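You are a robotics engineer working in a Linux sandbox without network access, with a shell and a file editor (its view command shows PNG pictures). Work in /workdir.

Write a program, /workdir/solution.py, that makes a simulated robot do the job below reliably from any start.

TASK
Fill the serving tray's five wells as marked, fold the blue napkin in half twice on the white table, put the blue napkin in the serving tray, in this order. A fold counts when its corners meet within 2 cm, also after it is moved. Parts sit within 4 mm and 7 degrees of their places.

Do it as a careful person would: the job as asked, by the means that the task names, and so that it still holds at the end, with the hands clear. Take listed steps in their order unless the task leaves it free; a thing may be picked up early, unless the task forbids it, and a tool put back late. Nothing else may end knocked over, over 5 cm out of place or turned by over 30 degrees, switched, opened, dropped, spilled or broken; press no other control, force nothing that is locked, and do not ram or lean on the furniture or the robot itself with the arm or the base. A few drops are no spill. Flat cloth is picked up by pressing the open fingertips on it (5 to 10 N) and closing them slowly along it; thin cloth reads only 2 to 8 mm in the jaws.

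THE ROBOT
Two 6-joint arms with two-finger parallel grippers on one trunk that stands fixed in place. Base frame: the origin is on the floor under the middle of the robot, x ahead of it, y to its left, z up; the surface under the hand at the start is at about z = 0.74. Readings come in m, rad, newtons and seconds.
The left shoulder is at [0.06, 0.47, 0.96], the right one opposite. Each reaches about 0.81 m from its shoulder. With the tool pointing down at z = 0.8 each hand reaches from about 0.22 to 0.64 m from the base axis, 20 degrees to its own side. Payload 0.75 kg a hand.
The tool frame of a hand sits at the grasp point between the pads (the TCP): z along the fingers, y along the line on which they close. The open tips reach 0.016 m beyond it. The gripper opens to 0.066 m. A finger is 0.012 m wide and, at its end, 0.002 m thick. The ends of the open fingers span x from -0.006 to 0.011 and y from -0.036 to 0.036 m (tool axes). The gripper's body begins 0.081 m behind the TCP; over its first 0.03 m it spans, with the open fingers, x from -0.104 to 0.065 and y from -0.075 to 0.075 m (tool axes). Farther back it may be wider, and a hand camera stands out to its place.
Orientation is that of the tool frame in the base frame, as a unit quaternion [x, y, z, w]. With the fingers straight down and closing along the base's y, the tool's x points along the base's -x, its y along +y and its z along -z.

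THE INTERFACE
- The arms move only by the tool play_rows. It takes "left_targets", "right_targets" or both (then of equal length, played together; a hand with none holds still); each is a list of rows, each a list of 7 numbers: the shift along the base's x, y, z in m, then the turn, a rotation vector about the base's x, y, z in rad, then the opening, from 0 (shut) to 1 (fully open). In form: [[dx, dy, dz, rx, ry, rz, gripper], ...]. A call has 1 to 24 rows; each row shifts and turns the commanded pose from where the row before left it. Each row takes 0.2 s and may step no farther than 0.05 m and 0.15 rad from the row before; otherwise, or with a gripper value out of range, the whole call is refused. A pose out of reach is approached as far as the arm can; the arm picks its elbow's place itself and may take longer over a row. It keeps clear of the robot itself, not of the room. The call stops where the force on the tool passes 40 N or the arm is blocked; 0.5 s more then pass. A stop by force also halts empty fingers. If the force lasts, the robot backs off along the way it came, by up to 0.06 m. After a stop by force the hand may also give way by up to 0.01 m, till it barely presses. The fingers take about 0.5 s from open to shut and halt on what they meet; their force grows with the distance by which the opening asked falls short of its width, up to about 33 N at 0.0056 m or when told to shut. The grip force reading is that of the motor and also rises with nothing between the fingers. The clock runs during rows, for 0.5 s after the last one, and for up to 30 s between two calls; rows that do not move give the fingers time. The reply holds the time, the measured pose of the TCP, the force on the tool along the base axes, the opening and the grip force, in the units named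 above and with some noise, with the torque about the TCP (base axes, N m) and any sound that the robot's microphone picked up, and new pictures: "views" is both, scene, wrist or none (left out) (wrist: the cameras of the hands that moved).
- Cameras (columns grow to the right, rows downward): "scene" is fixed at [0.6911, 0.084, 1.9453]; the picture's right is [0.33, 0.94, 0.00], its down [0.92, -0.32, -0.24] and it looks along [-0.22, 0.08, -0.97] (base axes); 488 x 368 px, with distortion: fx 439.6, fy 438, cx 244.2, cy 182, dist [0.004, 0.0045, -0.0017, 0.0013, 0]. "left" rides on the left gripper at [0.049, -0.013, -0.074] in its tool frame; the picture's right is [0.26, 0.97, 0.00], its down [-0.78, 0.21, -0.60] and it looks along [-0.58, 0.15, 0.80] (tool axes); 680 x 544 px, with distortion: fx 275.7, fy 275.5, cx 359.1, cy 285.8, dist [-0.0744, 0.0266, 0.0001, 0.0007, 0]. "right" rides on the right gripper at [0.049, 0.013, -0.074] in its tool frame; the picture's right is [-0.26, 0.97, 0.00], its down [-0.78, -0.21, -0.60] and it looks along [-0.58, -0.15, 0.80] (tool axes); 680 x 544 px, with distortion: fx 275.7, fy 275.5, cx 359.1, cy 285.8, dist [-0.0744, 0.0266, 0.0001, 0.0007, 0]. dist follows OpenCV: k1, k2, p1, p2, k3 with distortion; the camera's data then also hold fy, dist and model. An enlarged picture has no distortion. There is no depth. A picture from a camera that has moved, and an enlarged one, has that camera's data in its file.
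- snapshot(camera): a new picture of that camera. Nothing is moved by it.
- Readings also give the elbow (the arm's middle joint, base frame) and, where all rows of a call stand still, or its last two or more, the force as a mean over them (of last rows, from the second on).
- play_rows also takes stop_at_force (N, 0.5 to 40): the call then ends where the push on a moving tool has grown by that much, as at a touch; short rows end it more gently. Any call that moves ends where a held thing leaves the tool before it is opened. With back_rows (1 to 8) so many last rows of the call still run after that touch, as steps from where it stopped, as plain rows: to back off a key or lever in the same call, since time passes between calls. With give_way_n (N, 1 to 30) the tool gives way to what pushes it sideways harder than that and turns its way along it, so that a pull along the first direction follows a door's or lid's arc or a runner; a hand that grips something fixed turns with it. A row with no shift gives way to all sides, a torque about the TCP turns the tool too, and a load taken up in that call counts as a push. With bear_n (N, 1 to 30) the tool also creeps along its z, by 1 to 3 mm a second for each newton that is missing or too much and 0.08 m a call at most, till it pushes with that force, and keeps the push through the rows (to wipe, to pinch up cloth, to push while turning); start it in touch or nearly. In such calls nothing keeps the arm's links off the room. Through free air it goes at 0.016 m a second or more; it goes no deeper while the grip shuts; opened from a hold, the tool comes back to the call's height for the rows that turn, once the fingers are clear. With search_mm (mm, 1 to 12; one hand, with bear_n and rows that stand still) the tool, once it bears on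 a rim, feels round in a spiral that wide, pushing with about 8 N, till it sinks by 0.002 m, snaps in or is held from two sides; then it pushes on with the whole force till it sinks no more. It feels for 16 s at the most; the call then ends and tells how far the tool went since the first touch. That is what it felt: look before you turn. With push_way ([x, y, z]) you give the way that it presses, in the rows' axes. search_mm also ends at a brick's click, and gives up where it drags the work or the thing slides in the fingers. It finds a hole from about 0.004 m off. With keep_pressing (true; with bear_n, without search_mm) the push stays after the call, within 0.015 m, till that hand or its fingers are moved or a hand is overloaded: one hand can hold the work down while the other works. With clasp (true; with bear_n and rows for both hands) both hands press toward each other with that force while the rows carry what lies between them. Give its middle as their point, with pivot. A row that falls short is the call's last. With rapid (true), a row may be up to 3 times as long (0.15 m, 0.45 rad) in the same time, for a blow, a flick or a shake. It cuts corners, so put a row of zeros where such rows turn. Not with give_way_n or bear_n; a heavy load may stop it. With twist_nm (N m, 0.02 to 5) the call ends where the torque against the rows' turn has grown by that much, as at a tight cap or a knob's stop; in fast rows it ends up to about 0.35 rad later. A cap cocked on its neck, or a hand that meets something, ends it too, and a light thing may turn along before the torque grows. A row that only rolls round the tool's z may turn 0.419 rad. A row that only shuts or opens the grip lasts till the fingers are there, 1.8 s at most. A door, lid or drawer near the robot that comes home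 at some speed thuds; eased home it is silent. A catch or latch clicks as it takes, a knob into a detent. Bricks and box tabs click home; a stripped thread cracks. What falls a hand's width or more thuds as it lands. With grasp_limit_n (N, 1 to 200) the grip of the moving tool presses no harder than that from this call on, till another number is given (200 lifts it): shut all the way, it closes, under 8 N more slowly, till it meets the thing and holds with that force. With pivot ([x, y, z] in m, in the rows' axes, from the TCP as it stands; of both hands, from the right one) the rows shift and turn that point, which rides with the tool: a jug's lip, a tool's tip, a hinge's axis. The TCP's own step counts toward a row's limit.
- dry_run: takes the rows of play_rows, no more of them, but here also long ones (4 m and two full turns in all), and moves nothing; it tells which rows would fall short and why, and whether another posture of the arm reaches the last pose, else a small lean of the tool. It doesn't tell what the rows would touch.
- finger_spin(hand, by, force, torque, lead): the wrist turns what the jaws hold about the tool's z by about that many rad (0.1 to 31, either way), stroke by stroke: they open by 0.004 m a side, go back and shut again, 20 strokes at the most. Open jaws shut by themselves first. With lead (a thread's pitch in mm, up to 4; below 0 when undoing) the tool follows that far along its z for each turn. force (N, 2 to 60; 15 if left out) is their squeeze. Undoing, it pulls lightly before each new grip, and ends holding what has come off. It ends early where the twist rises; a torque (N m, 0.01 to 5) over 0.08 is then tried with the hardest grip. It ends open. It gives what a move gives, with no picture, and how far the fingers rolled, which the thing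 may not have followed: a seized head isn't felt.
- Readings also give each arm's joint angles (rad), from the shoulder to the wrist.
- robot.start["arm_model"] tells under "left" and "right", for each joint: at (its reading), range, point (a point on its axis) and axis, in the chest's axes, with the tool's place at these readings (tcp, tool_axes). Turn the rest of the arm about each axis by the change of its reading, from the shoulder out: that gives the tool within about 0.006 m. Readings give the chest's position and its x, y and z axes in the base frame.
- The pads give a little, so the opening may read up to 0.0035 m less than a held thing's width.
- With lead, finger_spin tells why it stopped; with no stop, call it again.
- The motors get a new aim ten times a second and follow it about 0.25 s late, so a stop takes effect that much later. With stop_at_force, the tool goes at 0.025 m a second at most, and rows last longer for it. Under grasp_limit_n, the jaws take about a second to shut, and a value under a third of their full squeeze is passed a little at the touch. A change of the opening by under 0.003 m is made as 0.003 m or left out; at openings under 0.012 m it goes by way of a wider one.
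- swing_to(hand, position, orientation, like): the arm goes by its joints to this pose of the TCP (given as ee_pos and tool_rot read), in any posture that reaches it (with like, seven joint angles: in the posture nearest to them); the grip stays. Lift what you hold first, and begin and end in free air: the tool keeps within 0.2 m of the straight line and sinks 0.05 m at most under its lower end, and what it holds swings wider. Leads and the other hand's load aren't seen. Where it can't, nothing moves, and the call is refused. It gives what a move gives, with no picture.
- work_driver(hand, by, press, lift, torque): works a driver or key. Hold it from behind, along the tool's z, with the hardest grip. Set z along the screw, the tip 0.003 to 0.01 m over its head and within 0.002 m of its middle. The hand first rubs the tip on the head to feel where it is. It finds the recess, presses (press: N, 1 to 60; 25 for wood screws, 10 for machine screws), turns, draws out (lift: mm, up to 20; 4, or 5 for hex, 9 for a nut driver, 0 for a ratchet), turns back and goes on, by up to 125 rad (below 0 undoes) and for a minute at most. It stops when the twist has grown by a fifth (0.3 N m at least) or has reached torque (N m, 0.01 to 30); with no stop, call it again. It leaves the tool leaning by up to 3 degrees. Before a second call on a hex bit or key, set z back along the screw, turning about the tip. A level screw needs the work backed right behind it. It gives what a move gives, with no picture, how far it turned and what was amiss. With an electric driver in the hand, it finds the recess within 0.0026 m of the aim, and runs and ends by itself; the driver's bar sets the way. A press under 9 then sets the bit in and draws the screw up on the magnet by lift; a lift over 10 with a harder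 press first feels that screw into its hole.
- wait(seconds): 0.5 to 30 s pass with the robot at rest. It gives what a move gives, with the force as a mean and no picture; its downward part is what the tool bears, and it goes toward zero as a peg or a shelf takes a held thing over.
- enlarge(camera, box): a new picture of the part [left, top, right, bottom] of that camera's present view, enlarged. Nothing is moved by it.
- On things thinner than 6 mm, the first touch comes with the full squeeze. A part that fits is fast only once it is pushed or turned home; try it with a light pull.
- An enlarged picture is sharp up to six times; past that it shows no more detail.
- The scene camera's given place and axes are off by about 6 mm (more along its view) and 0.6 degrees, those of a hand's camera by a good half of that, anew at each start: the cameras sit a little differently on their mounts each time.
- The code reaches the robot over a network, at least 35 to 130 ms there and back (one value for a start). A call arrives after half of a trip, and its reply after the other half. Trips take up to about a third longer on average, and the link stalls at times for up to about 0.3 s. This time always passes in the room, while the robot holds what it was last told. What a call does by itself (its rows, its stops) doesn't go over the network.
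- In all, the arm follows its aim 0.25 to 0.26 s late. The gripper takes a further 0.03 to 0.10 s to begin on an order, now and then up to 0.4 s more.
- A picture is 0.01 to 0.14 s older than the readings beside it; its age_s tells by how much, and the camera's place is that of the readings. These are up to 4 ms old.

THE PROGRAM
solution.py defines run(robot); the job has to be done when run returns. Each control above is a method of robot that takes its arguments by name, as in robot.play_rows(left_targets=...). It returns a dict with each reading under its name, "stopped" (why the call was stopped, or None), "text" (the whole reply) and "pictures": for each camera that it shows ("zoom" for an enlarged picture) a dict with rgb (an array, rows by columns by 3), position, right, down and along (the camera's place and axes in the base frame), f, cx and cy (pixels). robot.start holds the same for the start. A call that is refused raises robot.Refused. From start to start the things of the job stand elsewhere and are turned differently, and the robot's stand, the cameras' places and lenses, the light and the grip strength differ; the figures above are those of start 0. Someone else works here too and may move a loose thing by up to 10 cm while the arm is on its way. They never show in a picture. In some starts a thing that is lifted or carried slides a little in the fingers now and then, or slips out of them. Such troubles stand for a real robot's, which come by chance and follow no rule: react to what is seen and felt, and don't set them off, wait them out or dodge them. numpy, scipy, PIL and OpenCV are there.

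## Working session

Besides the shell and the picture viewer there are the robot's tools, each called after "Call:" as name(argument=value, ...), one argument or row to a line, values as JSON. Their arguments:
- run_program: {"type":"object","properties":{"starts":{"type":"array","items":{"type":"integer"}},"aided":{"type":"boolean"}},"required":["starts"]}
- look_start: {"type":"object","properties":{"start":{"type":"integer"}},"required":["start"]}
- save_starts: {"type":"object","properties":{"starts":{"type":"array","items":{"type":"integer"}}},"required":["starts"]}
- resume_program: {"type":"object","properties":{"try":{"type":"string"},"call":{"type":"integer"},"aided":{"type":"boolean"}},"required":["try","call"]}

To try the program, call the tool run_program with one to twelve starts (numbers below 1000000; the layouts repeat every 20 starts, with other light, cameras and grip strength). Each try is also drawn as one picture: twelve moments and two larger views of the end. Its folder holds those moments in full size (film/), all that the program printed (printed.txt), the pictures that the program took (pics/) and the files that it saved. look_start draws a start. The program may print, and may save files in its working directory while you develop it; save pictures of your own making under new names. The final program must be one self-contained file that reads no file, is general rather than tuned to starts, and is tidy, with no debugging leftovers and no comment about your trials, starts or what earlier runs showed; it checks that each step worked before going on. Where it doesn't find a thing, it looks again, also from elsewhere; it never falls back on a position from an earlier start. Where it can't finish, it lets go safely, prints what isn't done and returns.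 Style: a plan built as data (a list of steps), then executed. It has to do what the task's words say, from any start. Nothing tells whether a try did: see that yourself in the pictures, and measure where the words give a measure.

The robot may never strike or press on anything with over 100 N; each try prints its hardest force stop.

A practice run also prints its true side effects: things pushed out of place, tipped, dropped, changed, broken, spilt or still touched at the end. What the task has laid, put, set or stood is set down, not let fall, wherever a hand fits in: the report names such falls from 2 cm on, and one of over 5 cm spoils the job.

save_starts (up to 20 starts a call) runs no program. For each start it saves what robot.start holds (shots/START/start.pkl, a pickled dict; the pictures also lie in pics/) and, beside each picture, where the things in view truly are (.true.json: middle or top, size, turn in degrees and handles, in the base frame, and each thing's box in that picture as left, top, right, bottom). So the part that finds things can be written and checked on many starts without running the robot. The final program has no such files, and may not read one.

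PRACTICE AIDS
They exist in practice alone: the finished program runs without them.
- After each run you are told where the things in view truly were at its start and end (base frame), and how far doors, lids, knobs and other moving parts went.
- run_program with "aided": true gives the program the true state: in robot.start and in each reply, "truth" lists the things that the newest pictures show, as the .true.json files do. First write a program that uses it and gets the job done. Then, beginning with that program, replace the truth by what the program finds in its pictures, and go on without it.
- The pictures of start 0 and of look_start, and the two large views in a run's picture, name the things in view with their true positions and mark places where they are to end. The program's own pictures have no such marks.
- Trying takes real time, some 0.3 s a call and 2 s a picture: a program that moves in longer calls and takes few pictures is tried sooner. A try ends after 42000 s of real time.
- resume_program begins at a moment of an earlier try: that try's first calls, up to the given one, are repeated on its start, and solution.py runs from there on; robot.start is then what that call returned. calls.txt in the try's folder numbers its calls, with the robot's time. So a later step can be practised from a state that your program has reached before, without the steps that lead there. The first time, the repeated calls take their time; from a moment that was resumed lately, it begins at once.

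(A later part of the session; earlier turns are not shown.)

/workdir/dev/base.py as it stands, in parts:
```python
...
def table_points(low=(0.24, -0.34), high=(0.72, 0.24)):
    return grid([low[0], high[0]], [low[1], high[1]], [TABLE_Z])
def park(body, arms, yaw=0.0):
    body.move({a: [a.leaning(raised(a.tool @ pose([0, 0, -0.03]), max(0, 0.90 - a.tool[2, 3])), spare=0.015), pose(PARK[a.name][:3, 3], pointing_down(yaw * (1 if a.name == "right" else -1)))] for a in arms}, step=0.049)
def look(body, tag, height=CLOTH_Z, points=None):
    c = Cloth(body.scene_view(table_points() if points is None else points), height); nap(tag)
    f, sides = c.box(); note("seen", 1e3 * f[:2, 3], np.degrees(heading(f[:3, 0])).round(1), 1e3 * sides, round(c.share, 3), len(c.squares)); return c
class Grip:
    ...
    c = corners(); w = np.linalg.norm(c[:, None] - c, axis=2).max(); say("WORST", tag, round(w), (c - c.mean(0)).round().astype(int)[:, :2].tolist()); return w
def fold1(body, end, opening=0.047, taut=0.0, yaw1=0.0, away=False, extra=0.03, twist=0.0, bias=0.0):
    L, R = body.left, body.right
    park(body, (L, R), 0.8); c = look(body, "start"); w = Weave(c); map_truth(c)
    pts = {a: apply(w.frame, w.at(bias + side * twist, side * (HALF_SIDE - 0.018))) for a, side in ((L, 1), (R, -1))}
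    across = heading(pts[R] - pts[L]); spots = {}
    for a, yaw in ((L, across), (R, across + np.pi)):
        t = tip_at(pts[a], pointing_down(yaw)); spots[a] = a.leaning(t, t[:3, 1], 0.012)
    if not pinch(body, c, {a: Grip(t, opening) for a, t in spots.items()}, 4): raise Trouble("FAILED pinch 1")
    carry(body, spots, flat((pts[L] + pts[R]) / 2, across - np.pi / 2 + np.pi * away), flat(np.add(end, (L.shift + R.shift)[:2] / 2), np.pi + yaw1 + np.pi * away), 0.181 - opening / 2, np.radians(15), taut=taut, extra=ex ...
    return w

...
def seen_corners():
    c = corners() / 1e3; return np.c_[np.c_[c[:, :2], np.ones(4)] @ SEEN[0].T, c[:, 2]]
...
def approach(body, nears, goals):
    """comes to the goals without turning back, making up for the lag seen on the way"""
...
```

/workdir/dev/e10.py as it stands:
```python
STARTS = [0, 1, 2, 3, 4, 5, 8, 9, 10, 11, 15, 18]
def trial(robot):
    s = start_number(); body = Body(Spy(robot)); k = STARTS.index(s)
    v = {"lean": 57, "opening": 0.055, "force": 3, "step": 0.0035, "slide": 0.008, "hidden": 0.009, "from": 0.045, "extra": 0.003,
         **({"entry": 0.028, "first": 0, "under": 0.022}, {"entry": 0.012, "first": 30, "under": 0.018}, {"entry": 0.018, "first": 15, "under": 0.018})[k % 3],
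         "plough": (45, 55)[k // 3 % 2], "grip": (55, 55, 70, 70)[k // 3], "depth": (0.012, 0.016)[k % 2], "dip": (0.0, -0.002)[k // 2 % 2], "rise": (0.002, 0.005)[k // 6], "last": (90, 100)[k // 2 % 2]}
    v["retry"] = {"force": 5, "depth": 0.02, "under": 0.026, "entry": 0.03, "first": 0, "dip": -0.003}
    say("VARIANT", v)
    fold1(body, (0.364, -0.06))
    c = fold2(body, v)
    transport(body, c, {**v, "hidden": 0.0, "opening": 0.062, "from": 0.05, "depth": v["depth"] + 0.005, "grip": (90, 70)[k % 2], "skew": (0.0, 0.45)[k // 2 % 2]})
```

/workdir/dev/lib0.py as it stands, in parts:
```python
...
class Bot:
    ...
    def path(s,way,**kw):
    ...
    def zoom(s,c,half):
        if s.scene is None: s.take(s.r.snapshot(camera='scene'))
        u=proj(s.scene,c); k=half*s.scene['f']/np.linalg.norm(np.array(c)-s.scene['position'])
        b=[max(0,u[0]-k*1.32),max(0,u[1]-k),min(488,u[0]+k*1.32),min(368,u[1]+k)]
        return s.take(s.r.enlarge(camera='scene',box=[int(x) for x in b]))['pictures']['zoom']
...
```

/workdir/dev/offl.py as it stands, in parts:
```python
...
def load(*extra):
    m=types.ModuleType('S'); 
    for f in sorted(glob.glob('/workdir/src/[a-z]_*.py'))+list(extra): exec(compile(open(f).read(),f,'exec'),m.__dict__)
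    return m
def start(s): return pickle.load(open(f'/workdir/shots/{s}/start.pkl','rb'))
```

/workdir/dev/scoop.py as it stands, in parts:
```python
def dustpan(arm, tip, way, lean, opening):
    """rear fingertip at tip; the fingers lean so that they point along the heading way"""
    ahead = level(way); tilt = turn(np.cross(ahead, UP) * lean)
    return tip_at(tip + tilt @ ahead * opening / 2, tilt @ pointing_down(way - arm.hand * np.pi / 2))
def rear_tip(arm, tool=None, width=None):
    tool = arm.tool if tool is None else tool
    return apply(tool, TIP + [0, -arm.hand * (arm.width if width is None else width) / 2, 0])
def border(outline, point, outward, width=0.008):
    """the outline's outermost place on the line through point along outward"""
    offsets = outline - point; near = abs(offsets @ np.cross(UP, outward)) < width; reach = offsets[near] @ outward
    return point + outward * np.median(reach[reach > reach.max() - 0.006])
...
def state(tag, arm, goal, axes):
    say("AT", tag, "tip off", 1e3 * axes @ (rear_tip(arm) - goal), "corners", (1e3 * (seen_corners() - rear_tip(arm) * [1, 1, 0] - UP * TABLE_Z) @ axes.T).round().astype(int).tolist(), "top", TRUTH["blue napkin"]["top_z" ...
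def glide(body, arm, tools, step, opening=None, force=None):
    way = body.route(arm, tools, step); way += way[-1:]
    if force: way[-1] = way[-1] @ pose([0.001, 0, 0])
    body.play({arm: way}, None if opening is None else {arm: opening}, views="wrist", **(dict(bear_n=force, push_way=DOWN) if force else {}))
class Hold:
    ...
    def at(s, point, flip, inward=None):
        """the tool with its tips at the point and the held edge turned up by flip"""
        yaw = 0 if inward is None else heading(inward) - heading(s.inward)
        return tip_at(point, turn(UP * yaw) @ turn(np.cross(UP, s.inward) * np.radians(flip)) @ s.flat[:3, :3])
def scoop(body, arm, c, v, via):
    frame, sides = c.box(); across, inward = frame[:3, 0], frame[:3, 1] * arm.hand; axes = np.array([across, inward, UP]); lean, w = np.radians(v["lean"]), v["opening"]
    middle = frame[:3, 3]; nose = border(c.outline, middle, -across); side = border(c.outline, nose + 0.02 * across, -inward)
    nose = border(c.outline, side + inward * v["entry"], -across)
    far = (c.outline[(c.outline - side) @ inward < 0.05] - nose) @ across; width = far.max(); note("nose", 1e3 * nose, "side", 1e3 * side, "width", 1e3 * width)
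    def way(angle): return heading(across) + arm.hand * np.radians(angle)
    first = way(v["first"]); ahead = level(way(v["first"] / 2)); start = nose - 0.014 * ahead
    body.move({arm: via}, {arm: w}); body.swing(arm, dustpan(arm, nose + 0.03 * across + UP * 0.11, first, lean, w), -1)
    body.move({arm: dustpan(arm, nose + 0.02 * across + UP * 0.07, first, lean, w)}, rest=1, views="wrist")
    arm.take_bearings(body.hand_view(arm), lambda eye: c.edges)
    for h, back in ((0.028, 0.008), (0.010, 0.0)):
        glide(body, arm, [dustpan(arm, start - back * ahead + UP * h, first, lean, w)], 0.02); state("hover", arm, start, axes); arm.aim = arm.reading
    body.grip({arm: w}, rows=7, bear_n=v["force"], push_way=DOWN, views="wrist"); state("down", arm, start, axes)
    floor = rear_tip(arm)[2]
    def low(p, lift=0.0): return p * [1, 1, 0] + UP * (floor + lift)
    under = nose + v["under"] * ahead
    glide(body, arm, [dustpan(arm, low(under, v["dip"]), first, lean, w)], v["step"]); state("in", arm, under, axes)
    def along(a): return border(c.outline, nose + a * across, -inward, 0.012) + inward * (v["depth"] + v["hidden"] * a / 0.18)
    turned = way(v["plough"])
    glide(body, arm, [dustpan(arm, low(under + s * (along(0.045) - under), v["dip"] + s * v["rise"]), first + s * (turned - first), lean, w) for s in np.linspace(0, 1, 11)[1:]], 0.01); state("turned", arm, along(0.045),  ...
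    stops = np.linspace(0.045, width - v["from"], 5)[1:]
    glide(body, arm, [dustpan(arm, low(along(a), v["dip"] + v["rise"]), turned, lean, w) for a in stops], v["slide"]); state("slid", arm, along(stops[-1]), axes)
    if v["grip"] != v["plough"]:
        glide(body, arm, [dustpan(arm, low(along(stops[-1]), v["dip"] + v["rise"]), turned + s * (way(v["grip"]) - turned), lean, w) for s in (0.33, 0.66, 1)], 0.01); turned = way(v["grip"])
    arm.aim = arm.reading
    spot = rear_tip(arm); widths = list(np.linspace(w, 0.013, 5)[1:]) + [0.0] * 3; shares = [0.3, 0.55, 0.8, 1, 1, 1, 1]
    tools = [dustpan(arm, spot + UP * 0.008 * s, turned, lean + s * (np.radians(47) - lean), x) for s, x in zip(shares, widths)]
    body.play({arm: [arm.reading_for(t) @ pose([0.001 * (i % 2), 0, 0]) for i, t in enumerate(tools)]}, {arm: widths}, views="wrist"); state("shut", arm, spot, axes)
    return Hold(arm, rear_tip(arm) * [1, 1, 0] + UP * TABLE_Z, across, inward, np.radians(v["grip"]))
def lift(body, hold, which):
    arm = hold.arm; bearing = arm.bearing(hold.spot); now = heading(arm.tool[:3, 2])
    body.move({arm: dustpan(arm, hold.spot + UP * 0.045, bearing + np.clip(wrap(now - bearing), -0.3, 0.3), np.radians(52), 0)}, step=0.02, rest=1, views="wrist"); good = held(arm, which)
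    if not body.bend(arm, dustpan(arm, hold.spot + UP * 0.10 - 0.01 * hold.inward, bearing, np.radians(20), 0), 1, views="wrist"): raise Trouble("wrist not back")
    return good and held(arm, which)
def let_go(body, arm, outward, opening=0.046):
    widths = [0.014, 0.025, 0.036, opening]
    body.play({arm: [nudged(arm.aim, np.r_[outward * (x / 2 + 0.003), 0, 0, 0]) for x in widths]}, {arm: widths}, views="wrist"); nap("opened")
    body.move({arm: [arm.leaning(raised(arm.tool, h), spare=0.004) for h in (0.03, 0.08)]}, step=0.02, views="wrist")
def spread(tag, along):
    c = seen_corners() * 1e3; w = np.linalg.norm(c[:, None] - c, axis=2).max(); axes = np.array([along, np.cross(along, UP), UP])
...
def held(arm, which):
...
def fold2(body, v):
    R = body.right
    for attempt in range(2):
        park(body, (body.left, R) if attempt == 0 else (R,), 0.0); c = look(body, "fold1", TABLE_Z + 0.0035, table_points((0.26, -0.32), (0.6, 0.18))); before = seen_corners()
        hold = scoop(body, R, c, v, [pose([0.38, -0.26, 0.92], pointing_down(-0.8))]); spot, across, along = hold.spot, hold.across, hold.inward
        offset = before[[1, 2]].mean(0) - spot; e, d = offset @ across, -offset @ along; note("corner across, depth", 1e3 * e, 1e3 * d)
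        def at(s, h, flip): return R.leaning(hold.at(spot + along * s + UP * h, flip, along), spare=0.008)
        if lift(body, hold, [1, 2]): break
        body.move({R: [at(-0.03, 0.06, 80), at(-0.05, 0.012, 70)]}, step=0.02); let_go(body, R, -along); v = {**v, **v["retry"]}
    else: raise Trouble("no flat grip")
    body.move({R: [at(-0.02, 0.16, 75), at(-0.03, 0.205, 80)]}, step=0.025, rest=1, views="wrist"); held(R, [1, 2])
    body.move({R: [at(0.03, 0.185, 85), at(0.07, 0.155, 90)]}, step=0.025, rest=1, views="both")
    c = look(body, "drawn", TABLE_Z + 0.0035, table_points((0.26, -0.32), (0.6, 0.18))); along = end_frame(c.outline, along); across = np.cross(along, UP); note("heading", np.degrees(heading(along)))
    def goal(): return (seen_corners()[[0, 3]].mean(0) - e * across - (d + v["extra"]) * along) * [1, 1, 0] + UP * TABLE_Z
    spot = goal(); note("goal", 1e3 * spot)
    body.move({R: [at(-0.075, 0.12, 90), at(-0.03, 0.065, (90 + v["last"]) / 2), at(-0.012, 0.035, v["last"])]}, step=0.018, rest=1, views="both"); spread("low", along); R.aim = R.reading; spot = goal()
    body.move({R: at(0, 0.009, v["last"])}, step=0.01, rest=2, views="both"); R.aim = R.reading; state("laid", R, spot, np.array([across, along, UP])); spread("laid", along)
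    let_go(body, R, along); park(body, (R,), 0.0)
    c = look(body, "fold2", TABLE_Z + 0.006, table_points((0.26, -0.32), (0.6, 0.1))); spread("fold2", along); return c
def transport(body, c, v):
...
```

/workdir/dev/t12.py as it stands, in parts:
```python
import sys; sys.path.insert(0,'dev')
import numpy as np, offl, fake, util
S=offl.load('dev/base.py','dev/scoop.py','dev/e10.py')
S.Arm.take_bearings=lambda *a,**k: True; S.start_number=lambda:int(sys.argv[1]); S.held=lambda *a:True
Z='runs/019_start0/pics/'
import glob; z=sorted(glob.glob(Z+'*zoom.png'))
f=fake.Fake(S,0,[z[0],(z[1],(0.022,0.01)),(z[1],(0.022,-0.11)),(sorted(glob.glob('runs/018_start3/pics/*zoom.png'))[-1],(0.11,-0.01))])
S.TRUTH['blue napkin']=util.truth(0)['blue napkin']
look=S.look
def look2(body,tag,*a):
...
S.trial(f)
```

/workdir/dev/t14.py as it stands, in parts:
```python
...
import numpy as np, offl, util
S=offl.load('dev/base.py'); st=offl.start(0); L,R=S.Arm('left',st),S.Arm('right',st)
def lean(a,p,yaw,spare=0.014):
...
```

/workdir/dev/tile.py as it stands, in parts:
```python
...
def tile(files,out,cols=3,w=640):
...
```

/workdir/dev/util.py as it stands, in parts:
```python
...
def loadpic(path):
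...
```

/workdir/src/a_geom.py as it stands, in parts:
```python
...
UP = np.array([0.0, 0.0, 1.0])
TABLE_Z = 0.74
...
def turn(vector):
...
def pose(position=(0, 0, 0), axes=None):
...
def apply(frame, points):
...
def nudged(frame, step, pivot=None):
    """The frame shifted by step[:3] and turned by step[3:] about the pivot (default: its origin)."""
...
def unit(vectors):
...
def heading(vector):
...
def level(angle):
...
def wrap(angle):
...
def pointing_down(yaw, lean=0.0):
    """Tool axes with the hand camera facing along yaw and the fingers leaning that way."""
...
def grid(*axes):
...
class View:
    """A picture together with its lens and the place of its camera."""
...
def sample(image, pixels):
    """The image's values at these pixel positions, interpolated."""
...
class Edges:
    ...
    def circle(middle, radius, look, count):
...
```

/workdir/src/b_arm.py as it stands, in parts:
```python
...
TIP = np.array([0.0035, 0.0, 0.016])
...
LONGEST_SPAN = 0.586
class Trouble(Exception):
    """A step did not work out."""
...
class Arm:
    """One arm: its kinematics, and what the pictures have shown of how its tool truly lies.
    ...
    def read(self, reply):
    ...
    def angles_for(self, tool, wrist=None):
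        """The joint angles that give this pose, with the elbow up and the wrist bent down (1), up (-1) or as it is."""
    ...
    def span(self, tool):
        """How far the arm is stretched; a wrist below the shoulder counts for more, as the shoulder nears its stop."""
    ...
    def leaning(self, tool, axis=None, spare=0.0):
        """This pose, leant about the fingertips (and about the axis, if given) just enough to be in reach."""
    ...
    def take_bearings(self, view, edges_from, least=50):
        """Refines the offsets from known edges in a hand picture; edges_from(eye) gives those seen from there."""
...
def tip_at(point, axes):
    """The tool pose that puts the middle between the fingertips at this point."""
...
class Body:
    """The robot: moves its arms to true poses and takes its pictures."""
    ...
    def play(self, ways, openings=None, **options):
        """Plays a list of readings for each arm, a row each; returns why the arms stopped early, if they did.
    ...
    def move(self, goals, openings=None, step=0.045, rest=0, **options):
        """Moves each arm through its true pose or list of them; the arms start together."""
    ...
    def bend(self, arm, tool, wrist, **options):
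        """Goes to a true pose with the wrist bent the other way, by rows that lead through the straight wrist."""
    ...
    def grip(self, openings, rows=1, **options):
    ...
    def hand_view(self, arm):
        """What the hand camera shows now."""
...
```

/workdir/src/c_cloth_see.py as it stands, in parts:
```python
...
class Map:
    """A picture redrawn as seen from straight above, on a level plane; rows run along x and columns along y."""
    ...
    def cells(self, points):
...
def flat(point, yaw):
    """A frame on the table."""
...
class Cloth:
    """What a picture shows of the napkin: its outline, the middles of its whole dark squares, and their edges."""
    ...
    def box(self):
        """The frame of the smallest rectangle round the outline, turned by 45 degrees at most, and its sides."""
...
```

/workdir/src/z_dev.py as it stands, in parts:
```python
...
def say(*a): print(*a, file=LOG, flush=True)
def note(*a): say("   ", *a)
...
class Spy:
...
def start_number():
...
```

```bash
cd /workdir && cat > dev/t15.py <<'E'
import sys; sys.path.insert(0,'dev')
import numpy as np, offl
S=offl.load('dev/base.py','dev/scoop.py'); globals().update({k:v for k,v in S.__dict__.items() if not k.startswith('__')})
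L=Arm('left',offl.start(0))
for y in (-0.06,-0.02):
  for cam in (0,1):
    print('y',y,'cam outside',cam)
    for x,h,ang,lean,w in ((.36,0,30,57,.062),(.40,0,45,57,.062),(.44,0,50,57,.062),(.51,0,50,57,.062),(.51,0,70,57,.062),(.51,0,90,57,.062),(.51,.008,70,47,0),(.51,.008,90,47,0),(.51,.008,90,52,0),(.50,.05,70,62,0),(.49,.05,51,65,0),(.49,.10,51,25,0)):
        t=dustpan(L,np.array([x,y,.74+h]),np.radians(-ang),np.radians(lean),w)
        if cam: t=tip_at(apply(t,TIP),t[:3,:3]@turn([0,0,np.pi]))
        print((x,h,ang,lean), np.degrees(L.angles_for(t,-1)).round(), np.degrees(L.angles_for(t,1))[3:].round(), round(L.span(t),3))
E
python3 dev/t15.py
```

```text
y -0.06 cam outside 0
(0.36, 0, 30, 57) [ 70.  51.  87.  79. -33.  38.] [-101.   33. -142.] 0.5
(0.4, 0, 45, 57) [ 61.  50.  88.  45. -19.  56.] [-135.   19. -124.] 0.497
(0.44, 0, 50, 57) [ 55.  53.  82.  21. -12.  72.] [-159.   12. -108.] 0.516
(0.51, 0, 50, 57) [ 49.  60.  67. -13.  -3. 103.] [167.   3. -77.] 0.558
(0.51, 0, 70, 57) [ 43.  63.  60. -98. -22. 173.] [82. 22. -7.] 0.573
(0.51, 0, 90, 57) [  39.   72.   39. -116.  -46. -179.] [64. 46.  1.] 0.609
(0.51, 0.008, 70, 47) [  44.   62.   58. -128.  -24. -158.] [52. 24. 22.] 0.574
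(0.51, 0.008, 90, 47) [  39.   72.   37. -131.  -48. -167.] [49. 48. 13.] 0.608
(0.51, 0.008, 90, 52) [  38.   71.   42. -121.  -46. -177.] [59. 46.  3.] 0.607
(0.5, 0.05, 70, 62) [ 43.  56.  73. -73. -25. 147.] [107.  25. -33.] 0.539
(0.49, 0.05, 51, 65) [ 50.  53.  82.  -1. -20.  91.] [179.  20. -89.] 0.515
(0.49, 0.1, 51, 25) [  51.   61.   32. -180.  -62.  -91.] [ 0. 62. 89.] 0.596
y -0.06 cam outside 1
(0.36, 0, 30, 57) [  71.   51.   85.   81.  -34. -144.] [-99.  34.  36.] 0.505
(0.4, 0, 45, 57) [  62.   51.   87.   48.  -19. -126.] [-132.   19.   54.] 0.499
(0.44, 0, 50, 57) [  56.   53.   82.   25.  -12. -111.] [-155.   12.   69.] 0.516
(0.51, 0, 50, 57) [ 50.  60.  67.  -0.  -3. -90.] [180.   3.  90.] 0.558
(0.51, 0, 70, 57) [ 44.  62.  62. -96. -22.  -9.] [ 84.  22. 171.] 0.57
(0.51, 0, 90, 57) [  39.   70.   43. -114.  -45.   -2.] [ 66.  45. 178.] 0.604
(0.51, 0.008, 70, 47) [  44.   62.   60. -127.  -23.   21.] [  53.   23. -159.] 0.571
(0.51, 0.008, 90, 47) [  40.   70.   41. -129.  -47.   11.] [  51.   47. -169.] 0.603
(0.51, 0.008, 90, 52) [  39.   70.   45. -119.  -45.    1.] [  61.   45. -179.] 0.601
(0.5, 0.05, 70, 62) [ 43.  55.  74. -70. -25. -35.] [110.  25. 145.] 0.536
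(0.49, 0.05, 51, 65) [ 51.  53.  82.   1. -20. -91.] [-179.   20.   89.] 0.515
(0.49, 0.1, 51, 25) [ 51.  61.  32. 180. -62.  90.] [ -0.  62. -90.] 0.596
y -0.02 cam outside 0
(0.36, 0, 30, 57) [ 68.  46.  98.  68. -34.  49.] [-112.   34. -131.] 0.463
(0.4, 0, 45, 57) [ 59.  46.  98.  30. -23.  69.] [-150.   23. -111.] 0.463
(0.44, 0, 50, 57) [ 53.  49.  92.   7. -17.  85.] [-173.   17.  -95.] 0.484
(0.51, 0, 50, 57) [ 46.  55.  77. -20. -10. 107.] [160.  10. -73.] 0.529
(0.51, 0, 70, 57) [ 40.  58.  71. -86. -25. 158.] [ 94.  25. -22.] 0.546
(0.51, 0, 90, 57) [  36.   65.   54. -109.  -46.  169.] [ 71.  46. -11.] 0.585
(0.51, 0.008, 70, 47) [  40.   57.   70. -115.  -24. -174.] [65. 24.  6.] 0.547
(0.51, 0.008, 90, 47) [  36.   65.   53. -124.  -46. -179.] [56. 46.  1.] 0.584
(0.51, 0.008, 90, 52) [  35.   65.   56. -115.  -45.  172.] [65. 45. -8.] 0.583
(0.5, 0.05, 70, 62) [ 39.  52.  82. -68. -29. 139.] [112.  29. -41.] 0.513
(0.49, 0.05, 51, 65) [ 47.  49.  91.  -8. -26.  96.] [172.  26. -84.] 0.486
(0.49, 0.1, 51, 25) [  48.   50.   53. -178.  -52.  -94.] [ 2. 52. 86.] 0.566
y -0.02 cam outside 1
(0.36, 0, 30, 57) [  69.   47.   96.   70.  -34. -133.] [-110.   34.   47.] 0.468
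(0.4, 0, 45, 57) [  60.   46.   97.   33.  -23. -113.] [-147.   23.   67.] 0.465
(0.44, 0, 50, 57) [ 53.  49.  92.  10. -17. -98.] [-170.   17.   82.] 0.484
(0.51, 0, 50, 57) [ 47.  55.  78. -15. -10. -77.] [165.  10. 103.] 0.529
(0.51, 0, 70, 57) [ 41.  57.  72. -84. -24. -24.] [ 96.  24. 156.] 0.543
(0.51, 0, 90, 57) [  36.   64.   57. -107.  -45.  -13.] [ 73.  45. 167.] 0.58
(0.51, 0.008, 70, 47) [  41.   56.   71. -114.  -23.    5.] [  66.   23. -175.] 0.544
(0.51, 0.008, 90, 47) [  37.   63.   56. -123.  -44.   -0.] [ 57.  44. 180.] 0.579
(0.51, 0.008, 90, 52) [  36.   64.   59. -113.  -44.  -10.] [ 67.  44. 170.] 0.577
(0.5, 0.05, 70, 62) [ 40.  51.  83. -65. -29. -43.] [115.  29. 137.] 0.509
(0.49, 0.05, 51, 65) [ 48.  49.  92.  -6. -26. -86.] [174.  26.  94.] 0.485
(0.49, 0.1, 51, 25) [  49.   50.   53. -179.  -51.   87.] [  1.  51. -93.] 0.566
```

```bash
cd /workdir && cat > dev/ear.py <<'E'
def find_ear(strip, stack):
    """The frame of the turned-back corner: at its tip, x along its folded edge toward the closed corner; and how well it matches."""
    frame, sides = strip.box()
    corner = apply(frame, [-sides[0] / 2, -sides[1] / 2, 0])
    corner = border(strip.outline, border(strip.outline, corner + 0.04 * frame[:3, 1], -frame[:3, 0]) + 0.02 * frame[:3, 0], -frame[:3, 1]) - 0.02 * frame[:3, 0]
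    own = grid(np.arange(0.006, 0.13, 0.004), np.arange(0.004, 0.1, 0.004))
    own = own[own[:, 1] < 0.095 - 0.7 * own[:, 0]]
    pattern = sample(strip.blue, strip.plan.cells(corner + own @ frame[:3, [1, 0]].T))
    pattern = unit(pattern - pattern.mean())
    frame, sides = stack.box()
    root = apply(frame, [-sides[0] / 2, -sides[1] / 2 + 0.008, 0])
    options = grid(np.radians(np.arange(35, 95, 1.0)), np.arange(0.15, 0.205, 0.003), np.radians(np.arange(-16, 16.1, 2)))
    ways = heading(frame[:3, 1]) - options[:, 0]
    tips = root[:2] + options[:, 1:2] * np.c_[np.cos(ways), np.sin(ways)]
    back = -np.c_[np.cos(ways + options[:, 2]), np.sin(ways + options[:, 2])]
    points = tips[:, None] + own[:, :1] * back[:, None] + own[:, 1:] * (back[:, ::-1] * [1, -1])[:, None]
    seen = np.concatenate([sample(stack.blue, stack.plan.cells(part)) for part in np.array_split(points, 8)])
    scores = unit(seen - seen.mean(1, keepdims=True)) @ pattern
    best = scores.argmax(); note("ear", np.degrees(options[best, [0, 2]]), 1e3 * options[best, 1], round(scores[best], 2), round(scores[np.linalg.norm(tips - tips[best], axis=1) > 0.025].max(), 2))
    return flat(tips[best], heading(back[best])), root, scores[best]
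E
cat > dev/t16.py <<'E'
import sys,glob,time; sys.path.insert(0,'dev')
import numpy as np, offl, util, cv2
from tile import tile
S=offl.load('dev/base.py','dev/scoop.py','dev/ear.py'); globals().update({k:v for k,v in S.__dict__.items() if not k.startswith('__')})
ims=[]
for s in (0,1,4,8,10,11,15):
    z=sorted(glob.glob(f'runs/022_start{s}/pics/*zoom.png'))
    a=Cloth(View(util.loadpic(z[1])),TABLE_Z+0.0035); b=Cloth(View(util.loadpic(z[3])),TABLE_Z+0.012); t=time.time()
    ear,root,score=find_ear(a,b); print(s,time.time()-t)
    m=b.box()[0][:3,3]; p=Map(View(util.loadpic(z[3])),m-0.125,m+0.125,TABLE_Z+0.012,0.0005); im=np.clip(p.shade*230,0,255).astype(np.uint8)[...,::-1].copy()
    cv2.polylines(im,[p.cells(apply(ear,[[0.16,0,0],[0,0,0],[0,-0.1,0]])).astype(np.int32)],False,(0,0,255),1); cv2.circle(im,tuple(p.cells(root).astype(int)),4,(0,255,0),-1)
    ims.append(im[::-1,::-1].copy())
tile(ims,'dev/t.png',4,480)
E
python3 dev/t16.py
```

```text
    ear [67.  4.] 189.00000000000003 0.88 0.81
0 0.6202201843261719
    ear [94.  6.] 156.0 0.86 0.86
1 0.3751223087310791
    ear [72.  0.] 186.00000000000003 0.89 0.8
4 0.5242624282836914
    ear [66.  0.] 192.00000000000003 0.89 0.82
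8 0.37930822372436523
    ear [70.  4.] 189.00000000000003 0.94 0.76
10 0.5028088092803955
    ear [94.  4.] 156.0 0.84 0.65
11 0.3991520404815674
    ear [73.  4.] 180.00000000000003 0.96 0.56
15 0.35405397415161133
```

View /workdir/dev/t.png

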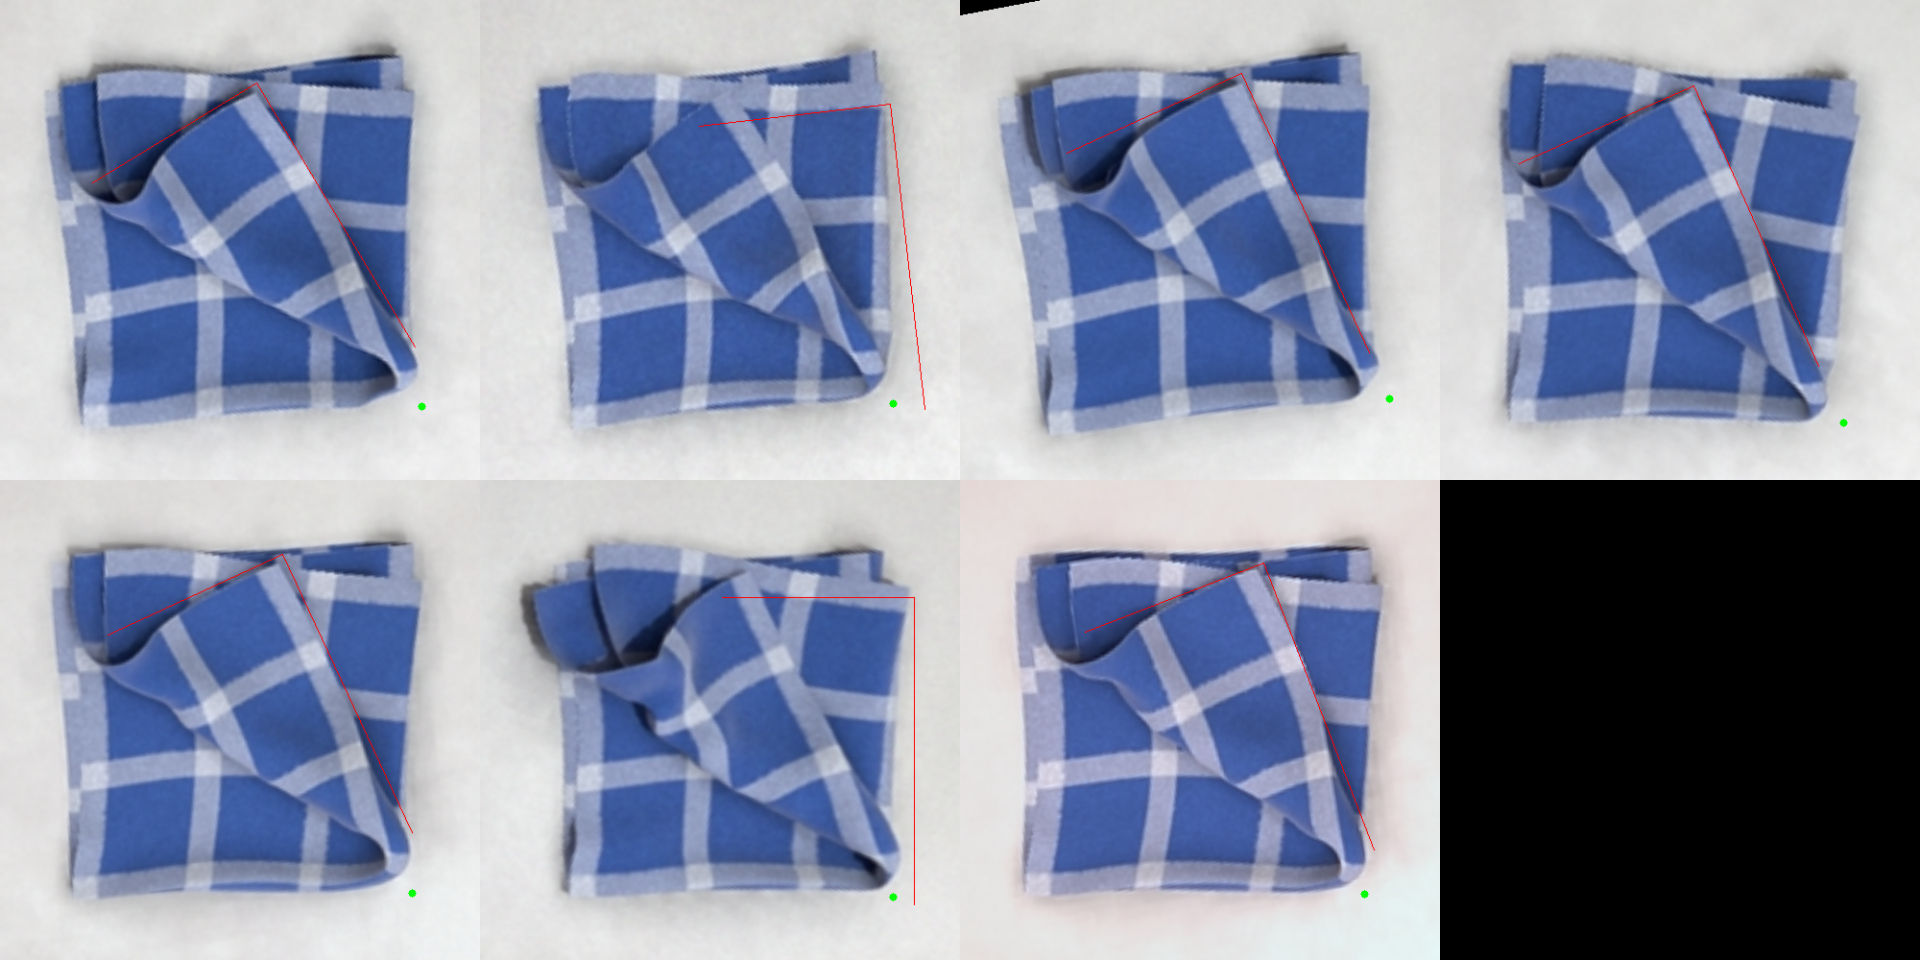

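```bash
cd /workdir && python3 - <<'E'
import re
s=open('dev/ear.py').read().replace("np.arange(35, 95, 1.0)","np.arange(45, 84, 1.0)").replace("np.arange(0.15, 0.205, 0.003)","np.arange(0.162, 0.205, 0.003)")
s+='''
def fix_ear(body, strip, stack, v):
    R = body.right; frame, sides = stack.box(); across, along = frame[:3, 0], frame[:3, 1]
    ear, root, score = find_ear(strip, stack); inward = -ear[:3, 1]; w = v["ear_opening"]; yaw = heading(-ear[:3, 0])
    nose = apply(ear, [0.022, 0, 0]); first = nose + inward * (w / 2 - v["ear_out"]); last = nose + inward * v["ear_end"]
    def tool(point, yaw):
        t = tip_at(point, pointing_down(yaw)); return R.leaning(t, t[:3, 1], 0.012)
    body.move({R: [pose([0.38, -0.28, 0.92], pointing_down(0.2)), tool(first + UP * 0.09, yaw)]}, {R: w}, rest=1, views="wrist")
    R.take_bearings(body.hand_view(R), lambda eye: stack.edges)
    z = v["ear_z"]
    for attempt in range(2):
        approach(body, {R: [tool(first + UP * 0.05, yaw), tool(first + UP * 0.032, yaw)]}, {R: tool(first + UP * z, yaw)}); R.aim = R.reading
        widths = list(np.linspace(w, 0.013, 6)[1:]) + [0.0] * 3
        body.play({R: [nudged(R.aim, np.r_[(last - first) * (1 - x / w), 0, 0, 0]) @ pose([0.001 * (i % 2), 0, 0]) for i, x in enumerate(widths)]}, {R: widths}, views="wrist")
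        note("ear shut", 1e3 * (apply(R.tool, TIP) - last) @ np.array([-ear[:3, 0], inward, UP]).T, round(1e3 * R.width, 1)); spread("ear shut", along)
        body.move({R: tool(last + UP * 0.04 + 0.004 * inward, yaw)}, step=0.015, rest=1, views="both"); note("ear up", round(1e3 * R.width, 1))
        if R.width > 0.001: break
        body.grip({R: w}); z -= 0.004
    else: raise Trouble("ear not caught")
    near = border(stack.outline, root + 0.15 * along + 0.03 * across, -across); side = border(stack.outline, near + 0.02 * across, along)
    goal = side - 0.024 * along + (v["ear_in"] - 0.02) * across; apex = root + 0.008 * across + 0.004 * along
    ends = [(heading(p - apex), np.linalg.norm(p - apex)) for p in (last, goal)]; note("ear arc", np.degrees([e[0] for e in ends]), 1e3 * np.array([e[1] for e in ends]))
    def arc(s, h):
        angle, radius = np.array(ends[0]) + s * np.subtract(ends[1], ends[0])
        return tool(apex + level(angle) * np.sqrt(radius ** 2 - (h - 0.02) ** 2) + UP * h, yaw + s * (heading(along) - yaw))
    H = v["ear_high"]
    body.move({R: [arc(0.15, 0.6 * H + 0.02), arc(0.33, H), arc(0.5, H)]}, step=0.02, views="both")
    body.move({R: [arc(0.67, 0.95 * H), arc(0.85, 0.5 * H + 0.018), arc(0.96, 0.026), arc(1, 0.02)]}, step=0.015, rest=1, views="both"); R.aim = R.reading
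    note("ear laid", 1e3 * (apply(R.tool, TIP) - goal) @ np.array([along, across, UP]).T); spread("ear laid", along)
    let_go(body, R, -across, 0.036); park(body, (R,), 0.0)
    c = look(body, "square", TABLE_Z + 0.008, table_points((0.26, -0.32), (0.6, 0.1))); spread("square", along); return c
'''
open('dev/ear.py','w').write(s)
s=open('dev/scoop.py').read()
s=s.replace("pointing_down(way - arm.hand * np.pi / 2))","pointing_down(way - np.pi / 2))").replace("[0, -arm.hand * (arm.width if","[0, -(arm.width if")
s=s.replace('''    body.move({arm: dustpan(arm, hold.spot + UP * 0.045, bearing + np.clip(wrap(now - bearing), -0.3, 0.3), np.radians(52), 0)}, step=0.02, rest=1, views="wrist"); good = held(arm, which)
    if not body.bend(arm, dustpan(arm, hold.spot + UP * 0.10 - 0.01 * hold.inward, bearing, np.radians(20), 0), 1, views="wrist"): raise Trouble("wrist not back")''',
'''    slack, lean, back = (0.3, 52, 0.0) if arm.hand > 0 else (0.05, 63, 0.012)
    body.move({arm: dustpan(arm, hold.spot + UP * 0.048 - back * level(bearing), bearing + np.clip(wrap(now - bearing), -slack, slack), np.radians(lean), 0)}, step=0.02, rest=1, views="wrist"); good = held(arm, which)
    up = arm.leaning(dustpan(arm, hold.spot + UP * 0.10 - 0.01 * hold.inward - back * level(bearing), bearing, np.radians(20), 0), spare=0.015)
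    if not body.bend(arm, up, 1, views="wrist"): raise Trouble("wrist not back")''')
s=s.replace('''before = seen_corners()
        hold = scoop''','''before = seen_corners(); strip = c; spread("fold1", c.box()[0][:3, 1])
        hold = scoop''')
s=s.replace('''- e * across - (d + v["extra"]) * along)''','''- (e + v["aside"]) * across - (d + v["extra"]) * along)''')
s=s.replace('''c = look(body, "fold2", TABLE_Z + 0.006, table_points((0.26, -0.32), (0.6, 0.1))); spread("fold2", along); return c''','''c = look(body, "fold2", TABLE_Z + 0.012, table_points((0.26, -0.32), (0.6, 0.1))); spread("fold2", along); return strip, c''')
s=s.replace('''    if v["grip"] != v["plough"]:
        glide(body, arm, [dustpan(arm, low(along(stops[-1]), v["dip"] + v["rise"]), turned + s * (way(v["grip"]) - turned), lean, w) for s in (0.33, 0.66, 1)], 0.01); turned = way(v["grip"])''',
'''    grip = v["grip"]
    while grip > v["plough"] and arm.span(dustpan(arm, low(along(stops[-1]), 0.008), way(grip), np.radians(47), 0)) > LONGEST_SPAN - 0.006: grip -= 5
    if grip != v["plough"]:
        note("grip", grip); glide(body, arm, [dustpan(arm, low(along(stops[-1]), v["dip"] + v["rise"]), turned + s * (way(grip) - turned), lean, w) for s in np.linspace(0, 1, 1 + abs(grip - v["plough"]) // 4)[1:]], 0.01); turned = way(grip)
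        state("round", arm, along(stops[-1]), axes)''')
s=s.replace('np.radians(v["grip"]))\ndef lift','np.radians(grip))\ndef lift')
s=s.replace('''[dustpan(arm, spot + UP * 0.008 * s,''','''[dustpan(arm, spot + UP * max(0.002, floor + 0.009 - spot[2]) * s,''')
open('dev/scoop.py','w').write(s)
s=open('dev/base.py').read()
s=s.replace("twist=0.0, bias=0.0):","twist=0.0, bias=0.0, left_opening=0.047, left_shift=0.0):").replace("w.at(bias + side * twist,","w.at(bias + side * twist + left_shift * (side > 0),").replace("{a: Grip(t, opening) for a, t in spots.items()}, 4)","{a: Grip(t, left_opening if a is L else opening) for a, t in spots.items()}, 4)")
open('dev/base.py','w').write(s)
E
cat > dev/e11.py <<'E'
STARTS = [0, 1, 2, 3, 4, 5, 8, 9, 10, 11, 15, 19]
def trial(robot):
    s = start_number(); body = Body(Spy(robot)); k = STARTS.index(s)
    v = {"lean": 57, "opening": 0.055, "force": 3, "step": 0.0035, "slide": 0.008, "hidden": 0.002, "from": 0.045, "extra": -0.009, "aside": 0.003,
         "entry": (0.013, 0.018)[k % 2], "first": 30, "under": 0.018, "plough": (45, 55)[k // 3 % 2], "grip": (55, 55, 70, 70)[k // 3], "depth": (0.014, 0.018)[k % 2], "dip": (0.0, 0.001)[k // 2 % 2], "rise": (0.006, 0.009)[k // 6], "last": 90,
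         "left_opening": 0.032 if k % 4 == 3 else 0.062,
         "ear_z": (0.010, 0.013, 0.016)[k % 3], "ear_opening": 0.044, **({"ear_out": 0.012, "ear_end": 0.010}, {"ear_out": 0.008, "ear_end": 0.0})[k // 3 % 2], "ear_high": (0.055, 0.08)[k % 2], "ear_in": 0.012}
    v["retry"] = {"force": 5, "depth": 0.02, "under": 0.024, "entry": 0.02, "dip": -0.001}
    say("VARIANT", v)
    fold1(body, (0.364, -0.05), left_opening=v["left_opening"], left_shift=0.0075)
    strip, c = fold2(body, v)
    try: c = fix_ear(body, strip, c, v)
    except Trouble as t:
        say("TROUBLE", t); park(body, (body.right,), 0.0); c = look(body, "square", TABLE_Z + 0.008, table_points((0.26, -0.32), (0.6, 0.1)))
    transport(body, c, {**v, "hidden": 0.0, "opening": 0.062, "from": 0.05, "plough": 50, "depth": v["depth"] + 0.007, "dip": v["dip"] + 0.002, "grip": (90, 70)[k // 3 % 2], "skew": (0.0, 0.45)[k // 2 % 2]})
E
sed -e "s#'dev/e10.py')#'dev/ear.py','dev/e11.py')#" -e "s#(sorted(glob.glob('runs/018_start3/pics/\*zoom.png'))\[-1\],(0.11,-0.01))#sorted(glob.glob('runs/022_start0/pics/*zoom.png'))[3]#" -e "s#Z='runs/019_start0#Z='runs/022_start0#" -e "s#(z\[1\],(0.022,0.01)),(z\[1\],(0.022,-0.11))#z[1],z[2]#" dev/t12.py > dev/t17.py; python3 dev/t17.py 0 | cut -c1-170
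```

```text
VARIANT {'lean': 57, 'opening': 0.055, 'force': 3, 'step': 0.0035, 'slide': 0.008, 'hidden': 0.002, 'from': 0.045, 'extra': -0.009, 'aside': 0.003, 'entry': 0.013, 'first
1 3.1 [('left', array([214., 540., 984.]), array([-27., -29., 129.,  -0.,  80., -72.])), ('right', array([ 261., -526.,  984.]), array([ -9., -33., 132.,  -0.,  82., -55.
    seen [436.6 -32.8] -0.6 [374.7 374.6] 1.006 36
    truth map residual [-1.5  0.5  1.5  0.5 -0.5 -0.5  0.5 -0.5]
3 6.2 [('left', array([408., 129., 821.]), array([ 42.,  39.,  73.,  -0.,  67., -49.])), ('right', array([ 455., -200.,  821.]), array([ 36.,  30.,  90.,  -0.,  60., -52.
4 7.9 [('left', array([406., 131., 754.]), array([ 42.,  46.,  75.,  -0.,  59., -49.])), ('right', array([ 453., -202.,  753.]), array([ 36.,  38.,  92.,  -0.,  51., -52.
    settle left [0. 0. 0.] [ 0. -0.  0.]
    settle right [0. 0. 0.] [-0. -0. -0.]
5 10.4 [('left', array([406., 131., 742.]), array([ 42.,  47.,  76.,  -0.,  58., -49.])), ('right', array([ 453., -202.,  741.]), array([ 36.,  39.,  92.,  -0.,  50., -52
    pressed left [-2.3  2.1 -0.2] [ 0.6  0.7 -0. ]
    pressed right [-2.5 -1.8 -0.2] [-0.5  0.7  0. ]
6 13.9 [('left', array([436., 131., 741.]), array([ 42.,  47.,  76.,  -0.,  58., -49.])), ('right', array([ 430., -202.,  741.]), array([ 36.,  39.,  92.,  -0.,  50., -52
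    closed left [-2.2  3.1 -0.5] [ 0.6  0.7 -0. ] WIDTH 2.0
    closed right [-2.5 -2.8 -0.5] [-0.5  0.7  0. ] WIDTH 2.0
7 15.2 [('left', array([436., 131., 781.]), array([ 42.,  43.,  75.,  -0.,  63., -49.])), ('right', array([ 430., -202.,  781.]), array([ 36.,  35.,  91.,  -0.,  55., -52
8 18.9 [('left', array([579., 114., 919.]), array([ 36.,  44.,  49.,  -6.,  65., -52.])), ('right', array([ 581., -214.,  919.]), array([ 28.,  43.,  49.,  -4.,  80., -62
9 22.8 [('left', array([363., 114., 745.]), array([ 55.,  36.,  99., -20.,  38., -19.])), ('right', array([ 365., -214.,  746.]), array([ 46.,  27., 118., -25.,  26., -22
10 23.7 [('left', array([363., 114., 753.]), array([ 55.,  35.,  99., -20.,  39., -20.])), ('right', array([ 365., -214.,  754.]), array([ 46.,  26., 119., -24.,  28., -2
11 24.4 [('left', array([354., 114., 751.]), array([ 55.,  35.,  99., -20.,  39., -20.])), ('right', array([ 373., -214.,  756.]), array([ 46.,  26., 119., -24.,  28., -2
12 26.7 [('left', array([334., 114., 841.]), array([ 52.,  28.,  90.,  -0.,  62., -38.])), ('right', array([ 354., -214.,  841.]), array([ 42.,  16., 109.,  -0.,  55., -4
13 30.0 [('left', array([237., 550., 984.]), array([-27., -29., 129.,  -0.,  80., -27.])), ('right', array([ 236., -510.,  984.]), array([ -9., -33., 132.,  -0.,  82.,  -
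    seen [436.8 -66.5] 0.2 [192.6 376.6] 0.515 18
    nose [ 341.  -242.1  740. ] side [ 365.6 -255.   740. ] width 184.10277372925998
15 31.9 [('right', array([ 358., -277.,  904.]), array([ 33.,  10., 105.,   0.,  65.,  79.]))]
16 33.9 [('right', array([ 371., -242.,  850.]), array([ 40.,   4., 148.,  17., -30.,  81.]))]
17 34.8 [('right', array([ 361., -242.,  810.]), array([ 42.,  13., 150.,  15., -41.,  85.]))]
18 36.1 [('right', array([ 320., -248.,  768.]), array([ 49.,  24., 155.,  19., -57.,  90.]))]
19 37.0 [('right', array([ 327., -246.,  750.]), array([ 48.,  30., 153.,  17., -60.,  91.]))]
WARN call 20 {('right', 'plate'): np.float64(0.003)}
20 38.9 [('right', array([ 327., -246.,  741.]), array([ 48.,  33., 152.,  17., -62.,  92.]))]
WARN call 21 {('right', 'plate'): np.float64(0.003)}
21 41.6 [('right', array([ 358., -237.,  741.]), array([ 43.,  32., 147.,  13., -56.,  90.]))]
22 44.3 [('right', array([ 386., -239.,  747.]), array([ 28.,  31., 143., -19., -51.,  92.]))]
23 47.4 [('right', array([ 480., -236.,  747.]), array([ 20.,  36., 124., -34., -39., 103.]))]
    grip 55
24 48.5 [('right', array([ 480., -236.,  747.]), array([ 16.,  37., 121., -53., -41., 111.]))]
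25 50.4 [('right', array([ 480., -237.,  749.]), array([ 17.,  36., 120., -62., -31., 120.]))]
    corner across, depth 42.18998410053789 11.357729799840328
26 51.5 [('right', array([ 479., -237.,  787.]), array([ 19.,  29., 126., -43., -31., 111.]))]
WARN call 27 {('right', 'singular'): np.float64(0.131)}
27 53.8 [('right', array([ 479., -247.,  840.]), array([ 27.,  20., 106.,   1.,  34.,  87.]))]
    bend [ 19.5  29.1 126.2 -43.  -31.4 111.2] [ 27.3  20.4 106.    1.2  33.6  87.3] [ 27.3  20.4 106.    1.2  33.6  87.3] 8
28 56.5 [('right', array([ 480., -268.,  945.]), array([ 30.,   3., 113., -19.,  29.,  47.]))]
29 58.4 [('right', array([ 479., -168.,  895.]), array([ 45.,  21.,  98., -38.,  41.,  70.]))]
    seen [ 464.3 -141.5] 1.6 [181.8 204.3] 0.226 7
    heading 90.35152001134571
    goal [476.8  -6.  740. ]
31 61.5 [('right', array([477., -19., 775.]), array([ 57.,  53.,  65., -40.,  48.,  80.]))]
32 63.0 [('right', array([477.,  -7., 749.]), array([ 57.,  58.,  60., -40.,  49.,  81.]))]
33 64.3 [('right', array([477.,  -3., 749.]), array([ 59.,  63.,  49., -37.,  54.,  77.]))]
34 65.8 [('right', array([477.,  -3., 829.]), array([ 59.,  55.,  49., -34.,  61.,  72.]))]
35 69.1 [('right', array([ 236., -523.,  984.]), array([ -9., -33., 132.,  -0.,  82.,  -9.]))]
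    seen [ 470.7 -116.8] 4.1 [186.6 192.7] 0.252 2
    ear [67.  4.] 189.00000000000003 0.88 0.52
37 72.4 [('right', array([ 540., -147.,  830.]), array([36., 51., 49., -0., 75.,  5.]))]
38 73.9 [('right', array([ 540., -147.,  772.]), array([36., 57., 49., -0., 71.,  5.]))]
    lag right [0. 0. 0.] [-0. -0. -0.]
39 75.0 [('right', array([ 540., -147.,  750.]), array([36., 59., 49., -0., 69.,  5.]))]
    arrived right [0. 0. 0.] [-0.  0.  0.]
40 77.1 [('right', array([ 528., -130.,  750.]), array([36., 59., 50., -0., 68.,  5.]))]
    ear shut [-1. -0. 10.] 2.0
41 78.4 [('right', array([ 527., -126.,  780.]), array([37., 56., 50., -0., 71.,  6.]))]
    ear up 2.0
    ear arc [30.  92.4] [157.6 150.3]
42 80.1 [('right', array([465., -76., 795.]), array([ 44.,  54.,  51.,  -0.,  75., -18.]))]
43 82.4 [('right', array([386., -57., 760.]), array([ 52.,  48.,  70.,  -0.,  62., -42.]))]
    ear laid [ 0.  0. 20.]
44 83.7 [('right', array([382., -57., 760.]), array([ 54.,  46.,  75.,  -0.,  60., -40.]))]
45 85.2 [('right', array([382., -57., 840.]), array([ 54.,  38.,  72.,  -0.,  70., -40.]))]
46 88.5 [('right', array([ 237., -518.,  984.]), array([ -9., -33., 132.,  -0.,  82.,  -9.]))]
    seen [ 470.1 -117.6] 4.1 [187.4 193.2] 0.253 2
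    nose [374.  -46.9 740. ] side [392.4 -32.6 740. ] width 184.52988662315937
48 91.4 [('left', array([400.,  56., 924.]), array([51., 32., 67.,  0., 81., 96.]))]
49 93.4 [('left', array([404., -45., 850.]), array([  66.,   39.,   84.,  102.,  -34., -169.]))]
50 94.3 [('left', array([394., -46., 810.]), array([  68.,   43.,   85.,   94.,  -34., -159.]))]
51 95.6 [('left', array([352., -43., 768.]), array([  72.,   46.,   90.,   87.,  -37., -146.]))]
52 96.5 [('left', array([360., -44., 750.]), array([  71.,   49.,   88.,   85.,  -37., -144.]))]
53 98.4 [('left', array([360., -44., 741.]), array([  71.,   50.,   87.,   83.,  -37., -143.]))]
54 101.1 [('left', array([392., -50., 743.]), array([  68.,   52.,   82.,   85.,  -34., -148.]))]
55 103.8 [('left', array([420., -53., 749.]), array([  59.,   50.,   87.,   42.,  -17., -123.]))]
WARN call 56 {('left', 'singular'): np.float64(0.036)}
56 106.9 [('left', array([508., -40., 749.]), array([  50.,   56.,   73.,   32.,   -7., -119.]))]
    grip 85
WARN call 57 {('left', 'jump'): np.float64(0.194), ('left', 'singular'): np.float64(0.047)}
57 109.2 [('left', array([508., -40., 749.]), array([  40.,   61.,   61., -103.,  -34.,  -10.]))]
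58 111.1 [('left', array([508., -40., 750.]), array([  40.,   61.,   59., -123.,  -34.,    7.]))]
59 112.8 [('left', array([500., -30., 787.]), array([ 48.,  51.,  86.,  -9., -20., -83.]))]
WARN call 60 {('left', 'singular'): np.float64(0.082)}
60 114.7 [('left', array([499., -20., 840.]), array([ 48.,  52.,  51.,   0.,  52., -90.]))]
    bend [ 47.9  50.5  86.3  -9.2 -20.  -83. ] [ 48.4  51.7  50.8   0.   51.7 -90.3] [ 48.4  51.7  50.8   0.   51.7 -90.3] 6
61 117.0 [('left', array([ 508.,  -39., 1010.]), array([  51.,   40.,   47.,   -7.,   53., -122.]))]
62 119.3 [('left', array([516.,  10., 999.]), array([ 47.,  39.,  47.,  -7.,  61., -65.]))]
64 124.0 [('left', array([344.,  90., 752.]), array([ 60.,  35., 102., -30.,  33., -30.]))]
65 125.3 [('left', array([302., 110., 744.]), array([ 63.,  32., 108., -32.,  31., -25.]))]
66 126.8 [('left', array([302., 110., 824.]), array([ 63.,  22., 106., -25.,  42., -35.]))]
67 130.7 [('left', array([236., 537., 984.]), array([-27., -29., 129.,  -0.,  80., -27.]))]
    seen [ 468.9 -117.1] 3.5 [187.4 193. ] 0.254 2
```

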